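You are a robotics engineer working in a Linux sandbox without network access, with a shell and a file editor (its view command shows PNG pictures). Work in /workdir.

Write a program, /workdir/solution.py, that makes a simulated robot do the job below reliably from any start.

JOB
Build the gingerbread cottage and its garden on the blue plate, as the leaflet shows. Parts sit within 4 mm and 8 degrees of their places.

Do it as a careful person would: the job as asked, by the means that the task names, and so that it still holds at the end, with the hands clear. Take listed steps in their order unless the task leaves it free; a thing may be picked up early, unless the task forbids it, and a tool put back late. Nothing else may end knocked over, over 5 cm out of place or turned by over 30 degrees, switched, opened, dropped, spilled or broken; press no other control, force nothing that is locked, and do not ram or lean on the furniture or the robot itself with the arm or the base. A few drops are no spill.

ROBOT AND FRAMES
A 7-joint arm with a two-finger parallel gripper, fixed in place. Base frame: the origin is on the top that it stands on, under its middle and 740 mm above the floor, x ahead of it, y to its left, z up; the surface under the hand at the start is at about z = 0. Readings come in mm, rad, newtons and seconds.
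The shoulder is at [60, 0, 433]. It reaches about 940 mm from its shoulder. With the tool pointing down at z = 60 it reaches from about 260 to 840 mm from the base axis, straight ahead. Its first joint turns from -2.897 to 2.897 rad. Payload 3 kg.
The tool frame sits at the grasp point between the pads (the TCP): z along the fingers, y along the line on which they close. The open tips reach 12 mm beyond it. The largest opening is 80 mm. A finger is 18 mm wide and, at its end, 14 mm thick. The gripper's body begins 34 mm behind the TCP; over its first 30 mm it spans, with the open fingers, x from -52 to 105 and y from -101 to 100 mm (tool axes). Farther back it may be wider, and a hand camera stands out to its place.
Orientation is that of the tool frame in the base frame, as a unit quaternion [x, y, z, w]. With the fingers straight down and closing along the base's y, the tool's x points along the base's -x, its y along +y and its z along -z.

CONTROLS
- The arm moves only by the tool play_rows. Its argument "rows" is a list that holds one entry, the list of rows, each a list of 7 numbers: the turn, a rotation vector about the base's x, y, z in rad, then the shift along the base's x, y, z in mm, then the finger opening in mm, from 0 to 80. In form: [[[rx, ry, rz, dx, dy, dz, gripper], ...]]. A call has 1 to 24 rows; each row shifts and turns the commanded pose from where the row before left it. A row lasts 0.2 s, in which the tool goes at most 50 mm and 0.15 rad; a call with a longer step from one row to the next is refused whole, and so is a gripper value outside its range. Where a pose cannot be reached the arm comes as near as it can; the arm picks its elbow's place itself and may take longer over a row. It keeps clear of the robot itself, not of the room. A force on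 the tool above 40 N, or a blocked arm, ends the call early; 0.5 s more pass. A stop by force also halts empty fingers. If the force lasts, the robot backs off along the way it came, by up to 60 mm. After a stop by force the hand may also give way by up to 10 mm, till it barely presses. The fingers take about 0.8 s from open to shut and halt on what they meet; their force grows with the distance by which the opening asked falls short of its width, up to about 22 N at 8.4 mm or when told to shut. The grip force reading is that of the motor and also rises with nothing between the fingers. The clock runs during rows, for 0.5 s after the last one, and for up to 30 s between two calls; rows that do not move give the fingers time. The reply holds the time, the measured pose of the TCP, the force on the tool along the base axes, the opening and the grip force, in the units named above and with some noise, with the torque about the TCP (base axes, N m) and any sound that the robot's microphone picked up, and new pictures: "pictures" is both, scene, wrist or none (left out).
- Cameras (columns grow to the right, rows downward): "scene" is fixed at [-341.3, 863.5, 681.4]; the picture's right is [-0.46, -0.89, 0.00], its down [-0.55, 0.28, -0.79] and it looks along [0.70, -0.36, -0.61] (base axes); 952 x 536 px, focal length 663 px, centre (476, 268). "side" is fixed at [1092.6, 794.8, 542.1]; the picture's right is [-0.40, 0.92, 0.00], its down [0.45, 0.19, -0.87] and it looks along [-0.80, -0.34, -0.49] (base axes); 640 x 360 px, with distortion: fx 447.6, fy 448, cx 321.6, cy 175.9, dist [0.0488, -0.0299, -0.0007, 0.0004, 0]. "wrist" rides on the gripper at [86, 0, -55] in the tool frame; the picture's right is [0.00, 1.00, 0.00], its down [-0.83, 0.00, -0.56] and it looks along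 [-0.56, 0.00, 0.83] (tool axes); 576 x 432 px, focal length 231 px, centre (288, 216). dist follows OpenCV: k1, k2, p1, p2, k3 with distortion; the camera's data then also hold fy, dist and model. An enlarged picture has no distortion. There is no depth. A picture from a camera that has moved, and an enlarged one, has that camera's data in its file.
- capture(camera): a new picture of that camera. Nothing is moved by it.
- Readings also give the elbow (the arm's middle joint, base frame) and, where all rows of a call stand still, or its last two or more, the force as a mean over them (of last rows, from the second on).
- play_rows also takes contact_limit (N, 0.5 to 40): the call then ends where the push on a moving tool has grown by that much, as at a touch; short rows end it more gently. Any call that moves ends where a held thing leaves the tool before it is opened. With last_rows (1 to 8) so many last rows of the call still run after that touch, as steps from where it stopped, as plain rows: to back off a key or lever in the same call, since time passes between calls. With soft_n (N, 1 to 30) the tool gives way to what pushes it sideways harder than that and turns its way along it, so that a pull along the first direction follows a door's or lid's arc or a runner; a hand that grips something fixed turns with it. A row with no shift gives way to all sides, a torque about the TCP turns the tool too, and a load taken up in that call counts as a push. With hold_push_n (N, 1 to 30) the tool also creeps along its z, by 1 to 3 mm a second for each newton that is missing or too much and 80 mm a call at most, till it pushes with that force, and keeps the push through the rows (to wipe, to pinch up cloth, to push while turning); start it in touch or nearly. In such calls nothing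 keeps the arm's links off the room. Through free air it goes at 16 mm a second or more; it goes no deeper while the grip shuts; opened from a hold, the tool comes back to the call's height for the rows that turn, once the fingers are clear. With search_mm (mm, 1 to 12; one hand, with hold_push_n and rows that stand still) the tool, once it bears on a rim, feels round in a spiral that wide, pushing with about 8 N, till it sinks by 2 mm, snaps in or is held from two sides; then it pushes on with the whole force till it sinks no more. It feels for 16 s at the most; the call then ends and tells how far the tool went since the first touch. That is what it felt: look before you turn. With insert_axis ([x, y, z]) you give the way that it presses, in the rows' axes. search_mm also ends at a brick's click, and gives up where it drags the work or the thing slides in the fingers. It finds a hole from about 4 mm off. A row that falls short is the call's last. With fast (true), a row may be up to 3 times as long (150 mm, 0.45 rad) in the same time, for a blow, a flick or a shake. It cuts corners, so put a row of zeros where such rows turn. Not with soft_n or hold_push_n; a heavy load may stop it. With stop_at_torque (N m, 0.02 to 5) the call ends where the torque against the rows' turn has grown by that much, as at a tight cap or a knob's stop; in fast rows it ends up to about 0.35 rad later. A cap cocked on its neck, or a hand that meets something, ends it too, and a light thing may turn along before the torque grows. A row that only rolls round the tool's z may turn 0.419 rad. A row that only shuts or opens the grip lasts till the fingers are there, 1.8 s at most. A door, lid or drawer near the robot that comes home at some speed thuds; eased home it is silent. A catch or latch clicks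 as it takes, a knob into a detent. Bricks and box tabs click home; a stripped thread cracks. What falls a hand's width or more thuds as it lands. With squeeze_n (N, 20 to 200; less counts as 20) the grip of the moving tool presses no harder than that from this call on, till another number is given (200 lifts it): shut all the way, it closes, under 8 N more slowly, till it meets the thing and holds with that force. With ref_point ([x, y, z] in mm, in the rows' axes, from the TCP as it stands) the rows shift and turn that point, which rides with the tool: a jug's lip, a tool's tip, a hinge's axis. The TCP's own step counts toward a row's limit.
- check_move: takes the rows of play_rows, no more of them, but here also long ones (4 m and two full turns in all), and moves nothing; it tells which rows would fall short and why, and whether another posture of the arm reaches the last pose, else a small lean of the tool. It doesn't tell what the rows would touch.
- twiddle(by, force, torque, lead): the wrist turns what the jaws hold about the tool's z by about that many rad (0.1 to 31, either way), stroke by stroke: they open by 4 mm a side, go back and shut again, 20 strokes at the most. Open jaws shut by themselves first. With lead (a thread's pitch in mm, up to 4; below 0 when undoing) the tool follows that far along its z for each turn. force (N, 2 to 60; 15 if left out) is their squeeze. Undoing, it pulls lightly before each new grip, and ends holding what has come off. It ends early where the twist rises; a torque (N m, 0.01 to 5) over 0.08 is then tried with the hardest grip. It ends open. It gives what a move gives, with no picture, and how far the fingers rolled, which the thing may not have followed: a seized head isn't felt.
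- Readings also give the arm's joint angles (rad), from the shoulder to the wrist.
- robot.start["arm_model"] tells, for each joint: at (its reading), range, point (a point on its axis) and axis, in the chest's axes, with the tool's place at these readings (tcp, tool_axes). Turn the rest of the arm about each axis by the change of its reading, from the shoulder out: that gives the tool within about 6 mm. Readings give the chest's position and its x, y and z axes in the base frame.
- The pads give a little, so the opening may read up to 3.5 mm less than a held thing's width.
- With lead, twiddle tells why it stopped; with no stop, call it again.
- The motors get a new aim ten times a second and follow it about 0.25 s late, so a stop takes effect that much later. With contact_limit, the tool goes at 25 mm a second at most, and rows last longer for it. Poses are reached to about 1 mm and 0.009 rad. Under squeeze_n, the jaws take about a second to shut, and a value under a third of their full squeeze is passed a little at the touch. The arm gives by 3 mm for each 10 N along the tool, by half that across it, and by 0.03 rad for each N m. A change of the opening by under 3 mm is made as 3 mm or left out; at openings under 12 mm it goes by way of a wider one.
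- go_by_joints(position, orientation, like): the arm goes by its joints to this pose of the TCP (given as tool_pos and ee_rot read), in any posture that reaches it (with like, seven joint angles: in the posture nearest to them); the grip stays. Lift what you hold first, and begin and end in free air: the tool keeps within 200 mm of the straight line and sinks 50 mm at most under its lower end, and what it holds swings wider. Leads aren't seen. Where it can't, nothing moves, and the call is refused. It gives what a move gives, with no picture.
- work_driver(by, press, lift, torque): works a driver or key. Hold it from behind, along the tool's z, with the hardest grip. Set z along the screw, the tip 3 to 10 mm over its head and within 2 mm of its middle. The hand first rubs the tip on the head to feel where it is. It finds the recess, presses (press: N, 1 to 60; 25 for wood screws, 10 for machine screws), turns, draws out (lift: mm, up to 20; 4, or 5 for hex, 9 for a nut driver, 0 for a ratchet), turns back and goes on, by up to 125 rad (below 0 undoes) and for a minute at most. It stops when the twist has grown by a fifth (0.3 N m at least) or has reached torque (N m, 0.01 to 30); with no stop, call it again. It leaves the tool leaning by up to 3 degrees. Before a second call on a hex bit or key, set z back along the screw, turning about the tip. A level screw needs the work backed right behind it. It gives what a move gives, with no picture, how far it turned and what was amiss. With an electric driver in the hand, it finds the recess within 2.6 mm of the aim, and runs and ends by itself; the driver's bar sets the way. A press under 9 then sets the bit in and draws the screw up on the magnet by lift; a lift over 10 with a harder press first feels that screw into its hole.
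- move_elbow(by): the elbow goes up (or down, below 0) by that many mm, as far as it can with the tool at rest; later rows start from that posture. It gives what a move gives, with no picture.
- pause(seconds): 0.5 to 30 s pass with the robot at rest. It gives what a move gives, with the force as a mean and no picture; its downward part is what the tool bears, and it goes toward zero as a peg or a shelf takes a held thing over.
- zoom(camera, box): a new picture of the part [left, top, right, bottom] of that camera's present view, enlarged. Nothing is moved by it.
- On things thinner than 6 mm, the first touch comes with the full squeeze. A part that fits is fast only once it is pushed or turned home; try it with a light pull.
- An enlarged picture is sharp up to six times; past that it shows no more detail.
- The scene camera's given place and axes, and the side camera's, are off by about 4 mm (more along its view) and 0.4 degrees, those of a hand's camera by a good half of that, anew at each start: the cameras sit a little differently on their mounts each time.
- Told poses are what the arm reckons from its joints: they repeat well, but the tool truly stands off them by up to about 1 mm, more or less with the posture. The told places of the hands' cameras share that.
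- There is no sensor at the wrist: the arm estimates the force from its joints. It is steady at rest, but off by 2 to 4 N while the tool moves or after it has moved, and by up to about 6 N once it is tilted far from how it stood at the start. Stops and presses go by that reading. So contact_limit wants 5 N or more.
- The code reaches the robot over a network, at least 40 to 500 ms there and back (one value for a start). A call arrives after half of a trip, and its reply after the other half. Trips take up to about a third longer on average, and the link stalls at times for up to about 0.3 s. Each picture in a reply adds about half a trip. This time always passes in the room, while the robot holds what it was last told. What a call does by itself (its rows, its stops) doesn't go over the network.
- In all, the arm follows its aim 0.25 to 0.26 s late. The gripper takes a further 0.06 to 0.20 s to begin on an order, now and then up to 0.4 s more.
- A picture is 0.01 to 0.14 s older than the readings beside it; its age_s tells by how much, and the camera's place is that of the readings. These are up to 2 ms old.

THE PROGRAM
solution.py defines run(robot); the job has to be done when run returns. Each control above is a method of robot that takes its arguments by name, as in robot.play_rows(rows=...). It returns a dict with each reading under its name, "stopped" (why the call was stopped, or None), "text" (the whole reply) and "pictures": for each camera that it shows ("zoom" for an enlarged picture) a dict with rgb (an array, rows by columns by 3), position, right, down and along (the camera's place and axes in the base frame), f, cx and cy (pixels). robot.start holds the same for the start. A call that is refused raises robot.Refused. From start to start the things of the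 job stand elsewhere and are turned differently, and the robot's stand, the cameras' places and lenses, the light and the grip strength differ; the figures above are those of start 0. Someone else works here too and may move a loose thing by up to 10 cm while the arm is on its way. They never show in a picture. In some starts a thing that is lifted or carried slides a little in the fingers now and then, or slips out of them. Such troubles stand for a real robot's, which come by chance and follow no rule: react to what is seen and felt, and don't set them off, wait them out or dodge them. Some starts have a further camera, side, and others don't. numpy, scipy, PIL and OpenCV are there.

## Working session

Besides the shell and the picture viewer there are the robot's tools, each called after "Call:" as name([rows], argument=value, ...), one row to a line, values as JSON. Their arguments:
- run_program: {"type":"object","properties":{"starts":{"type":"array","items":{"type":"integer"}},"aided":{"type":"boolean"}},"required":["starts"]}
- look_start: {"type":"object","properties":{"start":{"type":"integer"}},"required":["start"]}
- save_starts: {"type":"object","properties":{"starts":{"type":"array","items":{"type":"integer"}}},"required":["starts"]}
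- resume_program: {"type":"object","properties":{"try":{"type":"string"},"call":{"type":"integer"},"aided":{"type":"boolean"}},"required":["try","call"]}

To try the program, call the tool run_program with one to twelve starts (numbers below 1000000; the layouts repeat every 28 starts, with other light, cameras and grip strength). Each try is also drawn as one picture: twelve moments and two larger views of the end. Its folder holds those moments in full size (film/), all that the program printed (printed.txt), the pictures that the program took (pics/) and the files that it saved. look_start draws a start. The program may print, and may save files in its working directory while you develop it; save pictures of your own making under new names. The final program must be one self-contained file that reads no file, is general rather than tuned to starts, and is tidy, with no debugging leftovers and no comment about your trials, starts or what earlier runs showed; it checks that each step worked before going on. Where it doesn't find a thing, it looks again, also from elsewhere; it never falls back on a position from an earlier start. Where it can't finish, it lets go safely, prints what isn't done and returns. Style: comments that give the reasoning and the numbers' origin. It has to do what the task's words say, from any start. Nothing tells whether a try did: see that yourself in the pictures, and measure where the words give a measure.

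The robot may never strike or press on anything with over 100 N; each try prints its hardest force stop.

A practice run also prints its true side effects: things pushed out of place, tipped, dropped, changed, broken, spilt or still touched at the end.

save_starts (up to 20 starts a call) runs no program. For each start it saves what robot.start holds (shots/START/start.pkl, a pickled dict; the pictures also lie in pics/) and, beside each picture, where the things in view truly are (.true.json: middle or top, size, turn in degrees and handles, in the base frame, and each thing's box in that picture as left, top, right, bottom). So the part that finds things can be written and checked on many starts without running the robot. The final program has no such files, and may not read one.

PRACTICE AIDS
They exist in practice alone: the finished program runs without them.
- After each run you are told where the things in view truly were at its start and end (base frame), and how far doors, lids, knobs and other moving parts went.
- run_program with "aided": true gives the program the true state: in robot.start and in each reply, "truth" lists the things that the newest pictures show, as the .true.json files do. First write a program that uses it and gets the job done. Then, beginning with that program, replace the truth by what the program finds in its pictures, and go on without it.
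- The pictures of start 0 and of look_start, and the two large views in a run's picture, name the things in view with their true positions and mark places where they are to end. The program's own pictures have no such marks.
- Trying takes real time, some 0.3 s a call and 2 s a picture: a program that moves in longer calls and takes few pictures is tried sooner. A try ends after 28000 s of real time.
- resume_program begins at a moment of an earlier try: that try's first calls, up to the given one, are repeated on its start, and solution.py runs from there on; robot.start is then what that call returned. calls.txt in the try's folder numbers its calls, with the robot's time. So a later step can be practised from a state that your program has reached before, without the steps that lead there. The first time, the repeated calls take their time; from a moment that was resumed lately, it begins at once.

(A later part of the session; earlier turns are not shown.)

```bash
cd /workdir; cat dev/sum.sh; for s in 24 27 29 31; do echo == $s; grep -E "FORCED|plan .*(REST|g[1-9][0-9])|TROUBLE|FINDFAIL|seek [0-9]|lifted|END|SKIPPED" runs/058_start$s/log.txt | cut -c1-170 | head -48; done
```

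```text
#!/bin/bash
# sum.sh run fromcall tocall
awk -v a=$2 -v b=$3 '$1>=a && $1<=b' runs/$1/log.txt | grep 'FORCED\|seek\|STEP\|TROUBLE\|plan\|STOP\|FAIL\|loose 0.[0-6]\|review\|built\|SKIP' | sed 's/  */ /g; s/real.*//; s/\(unbuilt [^]]*\]\).*/\1/; s/plate \[[^]]*\] sl \[[^]]*\]//; s/stopped in row/row/; s/the force on the tool//; s/play_rows //; s/\. / /g; s/\.\]/]/g; s/\.0,/,/g' | grep -v 'dropped {} unbuilt \[\]\|TROUBLE.*\(forced\|row\)' | cut -d' ' -f1,3- | cut -c1-${4:-125}
== 24
 54   55  seek 22 missing [] 56s
 67  105 FORCED DROP [-117.8   77.4   42. ]
 69  107 TROUBLE gable forced drop [-74.5  69.6 123.8]
 87  128  seek 1 missing [] 13s ('gable', [-114.0, 76.0, 0.0], 'ERR [ 1.  0. -1.] tilt 0/0')
133  198  seek 0 missing [] 1s
196  278 FORCED DROP [-233.4   -5.3   51.1]
198  280 TROUBLE wall forced drop [-191.1    0.   106.3]
215  302  seek 1 missing [] 11s ('wall', [-230.0, -4.0, -3.0], 'ERR [ 0. -0. -1.] tilt 0/0')
340  443  seek 0 missing [] 1s
467  589 FORCED DROP [112.9 -40.7 133.7]
469  591 TROUBLE gumdrop forced drop [ 78.5 -11.7 147.6]
489  610  seek 1 missing [] 8s ('gumdrop', [112.0, -38.0, 0.0], 'ERR [ 0. -0. -1.] tilt 0/0')
493  631  plan gumdrop g29 of 29 8.1 ('REST', [46.0, -148.0, -8.0, -0.0, -0.0, -162.0]) 31.9s
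535  697  seek 0 missing [] 1s
549  720  seek 0 missing [] 1s
653  833 FORCED DROP [204.   89.2  41.1]
655  835 TROUBLE chimney forced drop [159.8  89.9 148.2]
673  855  seek 1 missing [] 9s ('chimney', [194.0, 97.0, 22.0], 'ERR [-0. -0. -2.] tilt 101/102')
675  871  plan chimney g5 of 38 5.2 ('REST', [347.0, 63.0, 4.0, 26.0, 113.0, 113.0]) 2.1s
688  889  lifted ERR [0. 0. 0.] tilt 101/101 w 19.5 3.0
708  910  plan chimney g29 of 38 14.3 ('REST', [387.0, 97.0, -8.0, 0.0, 0.0, 29.0]) 1.8s
722  928  lifted ERR [-1. -1. -0.] tilt 90/90 w 19.5 3.9
1016 1277 END real 1827 built 18
== 27
 54   55  seek 22 missing [] 64s
252  291  seek 0 missing [] 1s
361  414 TROUBLE gumdrop it is not where it was [ 279.9 -134.8   66.9]
378  435  seek 1 missing [] 7s ('gumdrop', [328.0, -155.0, -8.0], 'ERR [0. 0. 0.] tilt 0/0')
424  498 FORCED DROP [ 26.3  -7.5 155.2]
426  501 TROUBLE gumdrop forced drop [ -0.9  16.5 169. ]
443  521  seek 1 missing [] 7s ('gumdrop', [19.0, -2.0, 108.0], 'ERR [ 1.  0. -0.] tilt 29/21')
488  587  seek 0 missing [] 1s
536  646 FORCED DROP [223.9  88.9  38.5]
538  648 TROUBLE chimney forced drop [179.5  88.9 144.9]
556  668  seek 1 missing [] 9s ('chimney', [220.0, 128.0, 5.0], 'ERR [ 0.  0. -1.] tilt 93/93')
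558  684  plan chimney g38 of 38 16.8 ('REST', [343.0, 78.0, -8.0, 0.0, 0.0, 125.0]) 2.8s
571  700  lifted ERR [ 0.  1. -1.] tilt 93/94 w 19.2 3.7
679  821  seek 1 missing [] 10s ('door', [-2.0, -37.0, 12.0], 'ERR! [-1.  2.  3.] tilt 108/97')
680  840 TROUBLE door none can be reached [  0.7   1.3 244.3]
695  857  seek 0 missing [] 1s
696  868 TROUBLE door none can be reached [  1.1   1.5 243.8]
711  885  seek 0 missing [] 1s
711  885 SKIPPED 11
712  897 TROUBLE tree none can be reached [ -0.7  -0.4 244.9]
727  915  seek 0 missing [] 1s
728  926 TROUBLE tree none can be reached [ -1.   -0.4 243.9]
743  943  seek 0 missing [] 1s
743  943 SKIPPED 12
745  954 TROUBLE tree none can be reached [ -0.2   1.  244.8]
760  971  seek 0 missing [] 1s
761  983 TROUBLE tree none can be reached [  0.1   0.3 244.1]
776 1001  seek 0 missing [] 1s
776 1001 SKIPPED 13
777 1012 TROUBLE post none can be reached [  0.6  -0.3 244.5]
792 1029  seek 0 missing [] 1s
793 1040 TROUBLE post none can be reached [  0.7   0.7 245.6]
808 1058  seek 0 missing [] 1s
808 1058 SKIPPED 14
809 1069 TROUBLE post none can be reached [ -0.3   0.6 243.5]
824 1086  seek 0 missing [] 1s
825 1097 TROUBLE post none can be reached [  0.4  -0.8 245.4]
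840 1114  seek 0 missing [] 1s
840 1114 SKIPPED 15
841 1126 TROUBLE post none can be reached [  1.2   0.4 244.2]
856 1143  seek 0 missing [] 1s
857 1153 TROUBLE post none can be reached [  0.5  -1.  245. ]
872 1171  seek 0 missing [] 1s
872 1171 SKIPPED 16
873 1182 TROUBLE post none can be reached [ -1.4  -0.6 245.2]
888 1199  seek 0 missing [] 1s
889 1210 TROUBLE post none can be reached [  1.3  -0.2 243.6]
904 1227  seek 0 missing [] 1s
== 29
 54   63  seek 22 missing [] 64s
108  163 FORCED DROP [-229.9   44.1   38.7]
110  165 TROUBLE gable forced drop [-186.5   31.4  120.1]
127  189  seek 1 missing [] 11s ('gable', [-224.0, 45.0, -4.0], 'ERR [-0. -0. -1.] tilt 0/0')
177  270 FORCED DROP [-234.3   -4.6   50.9]
179  273 TROUBLE wall forced drop [-191.1   -0.4  106.5]
196  297  seek 1 missing [] 11s ('wall', [-227.0, -5.0, -4.0], 'ERR [-1. -0. -1.] tilt 0/0')
306  435  seek 0 missing [] 1s
392  554 FORCED DROP [  -0.2 -155.3   79. ]
394  556 TROUBLE ridge forced drop [  -0.7 -111.7  104.6]
411  580  seek 1 missing [] 13s ('ridge', [-0.0, -154.0, -8.0], 'ERR [-0. -1. -1.] tilt 0/0')
517  727 FORCED DROP [114.1 -96.5  61.1]
519  730 TROUBLE gumdrop forced drop [ 80.9 -74.3  75.2]
536  752  seek 1 missing [] 7s ('gumdrop', [108.0, -93.0, 0.0], 'ERR [-1. -1. -2.] tilt 0/0')
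583  821  seek 0 missing [] 1s
895 1254 FORCED DROP [-239.8  -29.4   50. ]
897 1256 TROUBLE cap forced drop [-192.9  -31.6   64.5]
914 1281  seek 1 missing [] 9s ('cap', [-238.0, -28.0, 9.0], '')
917 1300 END real 1837 built 19
== 31
 54   62  seek 22 missing [] 64s
144  204 FORCED DROP [-199.5   -1.2   50.1]
146  207 TROUBLE wall forced drop [-156.9    4.2  105.8]
163  230  seek 2 missing [] 23s ('wall', [-236.0, -53.0, -1.0], 'ERR [-1.  1. -1.] tilt 15/16') ('wall', [-191.0, 1.0, 8.0], 'ERR [ 0. -0. -0.] tilt 64/64')
165  264  plan wall g38 of 46 9.7 ('REST', [393.0, -142.0, -3.0, 79.0, -52.0, -52.0]) 1.4s
171  277 TROUBLE wall stopped in row 11: the force on the tool changed by as much  [-165.1  -24.8   30.6]
191  304  seek 0 missing [] 1s
193  313  plan wall g41 of 46 10.5 ('REST', [355.0, -177.0, -3.0, 53.0, 90.0, 90.0]) 1.3s
199  326 TROUBLE wall stopped in row 11: the force on the tool changed by as much  [-167.4  -24.8   30.9]
219  354  seek 0 missing [] 0s
221  362  plan wall g43 of 46 13.1 ('REST', [384.0, -128.0, -3.0, 5.0, 125.0, 125.0]) 0.8s
227  374 TROUBLE wall stopped in row 11: the force on the tool changed by as much  [-170.8  -27.    32.5]
247  403  seek 0 missing [] 1s
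250  414  plan wall g34 of 46 15.6 ('REST', [341.0, -92.0, -3.0, 87.0, 26.0, 26.0]) 1.1s
272  441  lifted ERR [ 1.  0. -0.] tilt 63/63 w 65.0 1.3
296  473  plan wall g7 of 46 9.7 ('REST', [344.0, -55.0, 30.0, 83.0, 60.0, -83.0]) 1.5s
312  494  lifted ERR! [ -1.  -1. -20.] tilt 90/89 w 65.6 0.0
320  504 TROUBLE wall it is not in the fingers as it was [343.4 -89.5  61.4]
338  530  seek 1 missing [] 10s ('wall', [340.0, -92.0, -5.0], 'ERR [-0.  0. -2.] tilt 90/86')
341  549  plan wall g21 of 46 13.9 ('REST', [313.0, -99.0, 30.0, 44.0, 82.0, -44.0]) 1.9s
372  588  lifted ERR! [-1. -1. -8.] tilt 89/89 w 65.0 1.6
395  614  plan wall g5 of 46 8.1 ('REST', [386.0, -161.0, -8.0, 0.0, 0.0, -16.0]) 1.1s
427  653  lifted ERR [ 0. -1.  0.] tilt 90/90 w 7.8 3.9
567  809  seek 0 missing [] 1s
618  886 FORCED DROP [ 98.4  29.6 113.1]
620  888 TROUBLE roof panel forced drop [ 41.7  17.2 157.1]
638  910  seek 1 missing [] 11s ('roof panel', [162.0, 47.0, 1.0], 'ERR [ 1.  1. -1.] tilt 112/70')
641  938  plan roof panel g27 of 33 9.2 ('REST', [399.0, -134.0, -4.0, 62.0, -80.0, -80.0]) 1.9s
647  948 TROUBLE roof panel stopped in row 10: the force on the tool changed by as much  [133.2  69.4  25.1]
667  974  seek 0 missing [] 1s
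670  989  plan roof panel g29 of 33 10.0 ('REST', [329.0, -137.0, -4.0, 78.0, 53.0, 53.0]) 1.7s
676  999 TROUBLE roof panel stopped in row 11: the force on the tool changed by as much  [134.4  67.   26.2]
698 1024  seek 0 missing [] 1s
701 1038  plan roof panel g24 of 33 12.6 ('REST', [383.0, -137.0, -4.0, 60.0, -82.0, -82.0]) 1.9s
708 1053 TROUBLE roof panel stopped in row 11: the force on the tool changed by as much  [133.5  68.2  26. ]
729 1084  seek 0 missing [] 1s
732 1096  plan roof panel g31 of 33 11.4 ('REST', [397.0, -146.0, -4.0, 74.0, -62.0, -62.0]) 1.6s
738 1107 TROUBLE roof panel stopped in row 10: the force on the tool changed by as much  [134.8  65.   26.7]
760 1132  seek 0 missing [] 1s
764 1145  plan roof panel g33 of 33 15.2 ('REST', [358.0, -126.0, -4.0, 79.0, 51.0, 51.0]) 3.3s
784 1173  lifted ERR! [  5.   0. -12.] tilt 109/69 w 57.6 0.4
789 1184 TROUBLE roof panel it is not in the fingers as it was [ 368.6 -170.3   37.4]
806 1207  seek 0 missing ['roof panel'] 10s
806 1207 FINDFAIL roof panel 0 0.00 ERR [-1.  2.  1.] tilt 115/124
808 1229 TROUBLE roof panel none can be reached [ -0.5  -0.4 243.9]
823 1248  seek 1 missing [] 11s ('roof panel', [158.0, 58.0, -3.0], 'ERR [-0.  1. -1.] tilt 115/65')
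824 1270 TROUBLE roof panel none can be reached [ -0.4  -0.9 243.2]
840 1288  seek 0 missing [] 1s
```

```bash
cd /workdir; awk '$1>=625 && $1<=682' runs/058_start27/log.txt | cut -c1-260; echo; awk '($1>=165 && $1<=174)||($1>=250 && $1<=322)' runs/058_start31/log.txt | cut -c1-220; ls runs/058_start27 | grep -E "v06[3-8]"
```

```text
627  766  built 0.86 0.81 plate [ 0.1  0.1 -0.3  0. ] sl [0.2 0.1] part [-0.5 -0.  -0.2  0.1  0.2  0.1] ERR [0. 0. 0.] tilt 0/0
627  766 STEP 11 door real 1163 [ 1.1  0.3 -0.1  2.6  0.1  0.3 -0.6]
629  769  plan door g0 of 45 6.3 seat 0.4s
632  773  loose 0.96 [-0.3 -0.4 -0.1 -0.9] ERR [1. 0. 1.] tilt 0/0
634  775  loose 1.00 [0.1 0.1 0.  0.1] ERR [1. 0. 0.] tilt 0/0
635  778  move {'speed': 2.5, 'contact_limit': 10} err [-0.3  0.5 -1.1] [-0.2 -0.1  0.2] w 44.4 0.1
636  778  loose 0.92 [0.1 0.  0.  0.2] ERR [1. 0. 0.] tilt 0/0
639  782  pinch 3 36.4 32.4 30.0/2.0
646  790  held  0.85 0.92 plate [ 0.2  0.5 -0.  -0. ] sl [-0.3 -0.5] part [ 0.8 -0.  -0.6 -0.   0.1 -0. ] ERR [ 1.  0. -0.] tilt 1/0 gain 1.9
650  791  held  0.79 0.88 plate [ 0.1  0.2 -0.  -0. ] sl [-0.6 -0.3] part [ 0.8  0.  -0.6  0.   0.1 -0. ] ERR [ 1. -0. -1.] tilt 1/0 gain 2.4
654  794  held  0.56 0.87 plate [-0.3  0.2 -0.   0.1] sl [-1.3 -0.5] part [ 0.8  0.  -0.6  0.   0.1 -0. ] ERR [ 0. -0. -1.] tilt 1/0 gain 0.2
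655  796  move {'speed': 2.5, 'contact_limit': 10} err [0.6 0.3 0.2] [-0.   0.4  0.1] w 30.0 2.8
660  796  held  0.38 nan plate [ 0.3  0.4 -0.1  0. ] sl [0. 0.] part [ 0.8  0.  -0.6  0.   0.1 -0. ] ERR! [ 0.  2. 11.] tilt 9/0 gain 0.0
661  799  grip 38 -> 38.0 0.1 force [1.2, -0.7, 2.0] [0.6, -0.9, 0.9] moved [-0.3 -0.1 -0.5]
665  800  built 0.63 0.66 plate [ 0.   0.4  0.1 -0. ] sl [-0.4 -0.7] part [ 0.1 -1.  -0.2  0.7  0.1 -0. ] ERR! [  1.  23. -14.] tilt 108/1
679  821  review dropped {'door': 1} unbuilt [11] pos 0.95 s0.4 c0.83 0/0 pos 0.93 s0.8 c0.87 0/0 rac 0.76 s0.3 c0.79 0/0 tre 0.88 s0.4 c0.85 0/0 rac 0.78 s0.3 c0.82 1/1 wal 0.91 s0.3 c0.33 1/0 gab 0.89 s0.4 c0.74 0/0 roo 0.97 s1.2 c0.60 0/0 rid 0.92 s0.8 c0.8
679  821  seek 1 missing [] 10s ('door', [-2.0, -37.0, 12.0], 'ERR! [-1.  2.  3.] tilt 108/97')
679  821 STEP 11 door real 1260 [ 1.1  0.6 -0.   1.7 -0.   1.1 -3.4]
680  840 TROUBLE door none can be reached [  0.7   1.3 244.3]

165  264  plan wall g38 of 46 9.7 ('REST', [393.0, -142.0, -3.0, 79.0, -52.0, -52.0]) 1.4s
168  271  loose 0.78 [-0.1  0.6 -1.   0.3] ERR [ 0. -1.  1.] tilt 64/63
170  273  loose 0.73 [-0.9  0.4 -0.7  0. ] ERR [ 1. -1.  1.] tilt 64/64
171  277 STOP play_rows stopped in row 11: touch [0.6, 0.5, 1.8] [513.9, 472.4, 47.1] 73.6 0.1
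171  277  move {'speed': 2.5, 'contact_limit': 10} err [ 0.9 -1.9  3.7] [ 0.3  0.2 -0.2] w 73.6 0.1
171  277 TROUBLE wall stopped in row 11: the force on the tool changed by as much  [-165.1  -24.8   30.6]
250  414  plan wall g34 of 46 15.6 ('REST', [341.0, -92.0, -3.0, 87.0, 26.0, 26.0]) 1.1s
253  420  loose 0.85 [-0.6  0.1  1.2  0.6] ERR [-0.  0. -0.] tilt 63/63
255  423  loose 0.87 [-0.2  0.3  0.5  0.3] ERR [-0.  0. -1.] tilt 63/63
256  426  move {'speed': 2.5, 'contact_limit': 10} err [ 0.9 -0.8 -0.1] [0.1 0.1 0. ] w 73.6 0.0
257  426  loose 0.75 [-1.1  0.2 -0.1 -0.2] ERR [ 1. -0. -1.] tilt 63/64
269  440  pinch 12 65.6/0.6 71.6 67.6 65.0/1.5
272  441  lifted ERR [ 1.  0. -0.] tilt 63/63 w 65.0 1.3
281  456  held  nan 0.63 plate [ 0.  0.  0. -0.] sl [0.4 0.1] part [-1.4 -0.   0.7 -0.  -0.8 -0. ] ERR [ 1.  0. -0.] tilt 90/90 gain 2.2
285  459  held  nan 0.68 plate [ 0.  0.  0. -0.] sl [0.5 0.2] part [-1.4 -0.   0.7 -0.  -0.8 -0. ] ERR [ 1.  1. -0.] tilt 90/90 gain 1.2
286  462  move {'speed': 2.5, 'contact_limit': 10} err [ 0.6 -0.1 -0. ] [-0.1  0.1 -0.2] w 65.0 1.3
289  462  held  nan 0.67 plate [ 0.  0.  0. -0.] sl [0.4 0.1] part [-1.4 -0.   0.7 -0.  -0.8 -0. ] ERR [ 1.  1. -1.] tilt 90/90 gain 1.7
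290  465  grip 73.8 -> 74.0 0.0 force [1.3, 0.9, 1.7] [1.2, -0.3, 1.8] moved [0.6 0.2 0.1]
294  467  built nan 0.87 plate [ 0.  0.  0. -0.] sl [-0.3  0.2] part [-0.8 -1.  -0.3 -0.7  0.2  0.7] ERR [ 0.  0. -1.] tilt 90/89
294  467 STEP 2 wall real 620 [ 1.1  0.9  0.5  1.8 -0.1  0.7 -2.2]
296  473  plan wall g7 of 46 9.7 ('REST', [344.0, -55.0, 30.0, 83.0, 60.0, -83.0]) 1.5s
299  480  loose 0.91 [-0.3 -0.7 -0.4 -0.3] ERR [ 1.  1. -0.] tilt 90/90
301  482  loose 0.77 [0.4 0.5 0.3 0.4] ERR [ 0.  0. -1.] tilt 90/89
302  486  move {'speed': 2.5, 'contact_limit': 10} err [-0.1  0.3  0.9] [ 0.   0.1 -0.1] w 74.0 0.6
303  486  loose 0.86 [-0.2  0.3  0.3 -0.3] ERR [ 0.  0. -1.] tilt 90/90
309  492  pinch 6 65.8/0.9 71.6 68.8 66.0/1.5
312  494  lifted ERR! [ -1.  -1. -20.] tilt 90/89 w 65.6 0.0
320  504  held  nan 0.08 plate [ 0.  0.  0. -0.] sl [ 0.7 -0.2] part [ 0.4 -0.   0.4  0.   0.8 -0. ] ERR! [-25.  33. -65.] tilt 90/90 gain 0.2
320  504 TROUBLE wall it is not in the fingers as it was [343.4 -89.5  61.4]
v0632_loose_door.jpg
v0634_loose_door.jpg
v0636_loose_door.jpg
v0646_held_door.jpg
v0650_held_door.jpg
v0654_held_door.jpg
v0660_held_door.jpg
v0665_built_door.jpg
v0679_seek.jpg
v0682_trouble.jpg
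```

```bash
cd /workdir; awk '($1>=641 && $1<=650)||($1>=670 && $1<=678)||($1>=764 && $1<=790)' runs/058_start31/log.txt | cut -c1-220; ls runs/058_start31 | grep -E "v0(16|17|31|64|78)"; cat dev/mont.py
```

```text
641  938  plan roof panel g27 of 33 9.2 ('REST', [399.0, -134.0, -4.0, 62.0, -80.0, -80.0]) 1.9s
644  943  loose 0.98 [0.1 0.4 0.  0. ] ERR [ 0.  0. -1.] tilt 112/69
646  946  loose 0.99 [ 0.   0.2 -0.1  0.1] ERR [ 0. -0. -1.] tilt 112/68
647  948 STOP play_rows stopped in row 10: touch [0.0, 0.6, 1.8] [215.2, 380.2, 41.8] 65.8 0.0
647  948  move {'speed': 2.5, 'contact_limit': 10} err [-2.9 -1.2  5.4] [-0.2  0.3 -0.1] w 65.8 0.0
647  948 TROUBLE roof panel stopped in row 10: the force on the tool changed by as much  [133.2  69.4  25.1]
670  989  plan roof panel g29 of 33 10.0 ('REST', [329.0, -137.0, -4.0, 78.0, 53.0, 53.0]) 1.7s
673  993  loose 0.96 [ 0.2  0.3 -0.1 -0. ] ERR [-0.  0. -1.] tilt 111/69
675  996  loose 1.00 [-0.2  0.4  0.  -0. ] ERR [ 0. -0. -1.] tilt 111/69
676  999 STOP play_rows stopped in row 11: touch [0.4, 1.9, 2.6] [214.1, 382.2, 42.7] 65.8 0.0
676  999  move {'speed': 2.5, 'contact_limit': 10} err [-2.8  0.3  5.4] [-0.1 -0.4  0.1] w 65.8 0.0
676  999 TROUBLE roof panel stopped in row 11: the force on the tool changed by as much  [134.4  67.   26.2]
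764 1145  plan roof panel g33 of 33 15.2 ('REST', [358.0, -126.0, -4.0, 79.0, 51.0, 51.0]) 3.3s
768 1156  loose 1.00 [ 0.5 -0.4  0.2  0.1] ERR [-0.  1. -0.] tilt 111/69
770 1158  loose 1.00 [-0.2  0.   0.2 -0.1] ERR [-0.  1. -1.] tilt 111/69
771 1161  move {'speed': 2.5, 'contact_limit': 10} err [-0.7 -0.2  0.3] [-0.1 -0.   0. ] w 63.8 0.1
772 1161  loose 0.99 [-0.4  0.4  0.2 -0.1] ERR [ 0.  1. -1.] tilt 111/69
781 1172  pinch 9 57.4/1.2 64.4 60.4 57.6/1.6
784 1173  lifted ERR! [  5.   0. -12.] tilt 109/69 w 57.6 0.4
789 1184  held  nan 0.10 plate [0. 0. 0. 0.] sl [0. 0.] part [ 0.5  0.   0.7 -0.   0.2  0. ] ERR! [ 250. -192.  -18.] tilt 115/90 gain 0.1
789 1184 TROUBLE roof panel it is not in the fingers as it was [ 368.6 -170.3   37.4]
v0163_seek.jpg
v0168_loose_wall.jpg
v0170_loose_wall.jpg
v0173_trouble.jpg
v0312_lifted.jpg
v0644_loose_roofpanel.jpg
v0646_loose_roofpanel.jpg
v0649_trouble.jpg
v0784_lifted.jpg
v0789_held_roofpanel.jpg
import sys,cv2,glob,numpy as np
# mont.py dir pattern... -> dev/a.jpg
d=sys.argv[1]; fs=[f for p in sys.argv[2:] for f in sorted(glob.glob(f'{d}/{p}*.jpg'))]
ims=[cv2.imread(f) for f in fs]; W=max(1344,max(i.shape[1] for i in ims)); rows=[]; cur=[]
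for f,i in zip(fs,ims):
    cv2.putText(i,f.split('/')[-1],(4,14),0,0.5,(0,255,255),1)
    if sum(c.shape[1] for c in cur)+i.shape[1]>W: rows.append(cur); cur=[]
    cur.append(i)
rows.append(cur)
out=np.vstack([np.pad(np.hstack(r),((0,0),(0,W-sum(c.shape[1] for c in r)),(0,0))) for r in rows])
cv2.imwrite('/workdir/dev/a.jpg',out,[1,88])
```

```bash
cd /workdir; python3 dev/mont.py runs/058_start27 v0654 v0660 v0665 v0682; cp dev/a.jpg dev/a1.jpg; python3 dev/mont.py runs/058_start31 v0170 v0646 v0649 v0784 v0312; grep -h -A4 "plan door" runs/0[3-5]*/log.txt >/dev/null; for f in runs/0[3-5]*/log.txt; do awk -v f=$f '/STEP 11/{p=1} /STEP 12/{p=0} p&&/held|built/{printf "%s %s/%s ", $3,$4,$5} END{print f}' $f; done | grep held | cut -c1-200
```

```text
held 0.91/0.58 held 0.94/0.59 held 0.88/0.85 held 0.87/0.32 built 0.79/0.27 runs/031_start25/log.txt
held 0.64/0.97 held 0.61/0.93 held 0.56/0.88 held 0.62/0.94 built 0.56/0.90 runs/031_start3/log.txt
held 0.93/0.95 held 0.95/0.94 held 0.97/nan held 1.00/nan built 0.97/0.98 runs/031_start6/log.txt
held 0.95/0.93 held 0.95/0.91 held 0.95/0.94 held 0.94/0.98 built 0.95/0.97 runs/032_start1/log.txt
held 0.95/0.92 held 0.95/0.93 held 0.93/0.73 held 0.92/0.88 built 0.94/0.98 runs/032_start25/log.txt
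held 0.92/0.91 held 0.93/0.89 held 0.93/nan held 0.97/nan built 0.92/0.73 runs/032_start3/log.txt
held 0.91/0.93 held 0.92/0.89 held 0.90/nan held 0.91/nan built 0.92/1.00 runs/032_start6/log.txt
held 0.96/0.94 held 0.94/0.91 held 0.94/0.90 held 0.94/0.94 built 0.94/0.96 runs/036_start1/log.txt
held 0.96/0.92 held 0.96/0.94 held 0.94/0.80 held 0.96/0.91 built 0.96/0.98 runs/036_start25/log.txt
held 0.91/0.91 held 0.93/0.92 held 0.94/nan held 0.95/nan built 0.93/0.82 runs/036_start3/log.txt
held 0.92/0.97 held 0.96/0.96 held 0.93/nan held 0.89/nan built 0.96/0.97 runs/052_start32/log.txt
held 0.93/0.88 held 0.95/0.84 held 0.89/0.77 held 0.95/nan built 0.93/0.93 runs/052_start39/log.txt
held 0.87/1.00 held 0.92/0.98 held 0.82/1.00 held 0.75/nan built 0.89/0.96 runs/052_start41/log.txt
held 0.95/0.87 held 0.94/0.88 held 0.93/nan held 0.96/nan built 0.95/0.92 runs/052_start44/log.txt
held 0.93/0.91 held 0.91/0.96 held 0.92/nan held 0.90/nan built 0.81/0.56 runs/052_start47/log.txt
held 0.94/0.93 held 0.94/0.91 held 0.97/0.92 held 0.97/0.83 built 0.93/0.94 runs/052_start52/log.txt
held nan/0.87 held nan/0.87 held nan/0.83 built nan/1.00 held nan/0.97 held nan/0.96 held nan/0.98 built nan/0.95 held 0.93/0.94 held 0.92/0.93 held 0.93/nan held 0.90/nan built 0.91/0.87 runs/055_sta
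held 0.94/0.94 held 0.94/0.94 held 0.88/0.87 held 0.89/0.66 built 0.95/0.96 runs/058_start24/log.txt
held 0.85/0.92 held 0.79/0.88 held 0.56/0.87 held 0.38/nan built 0.63/0.66 review dropped/{'door': review dropped/{} review dropped/{} runs/058_start27/log.txt
held 0.92/0.93 held 0.92/0.92 held 0.87/0.94 held 0.91/1.00 built 0.91/0.97 runs/058_start29/log.txt
```

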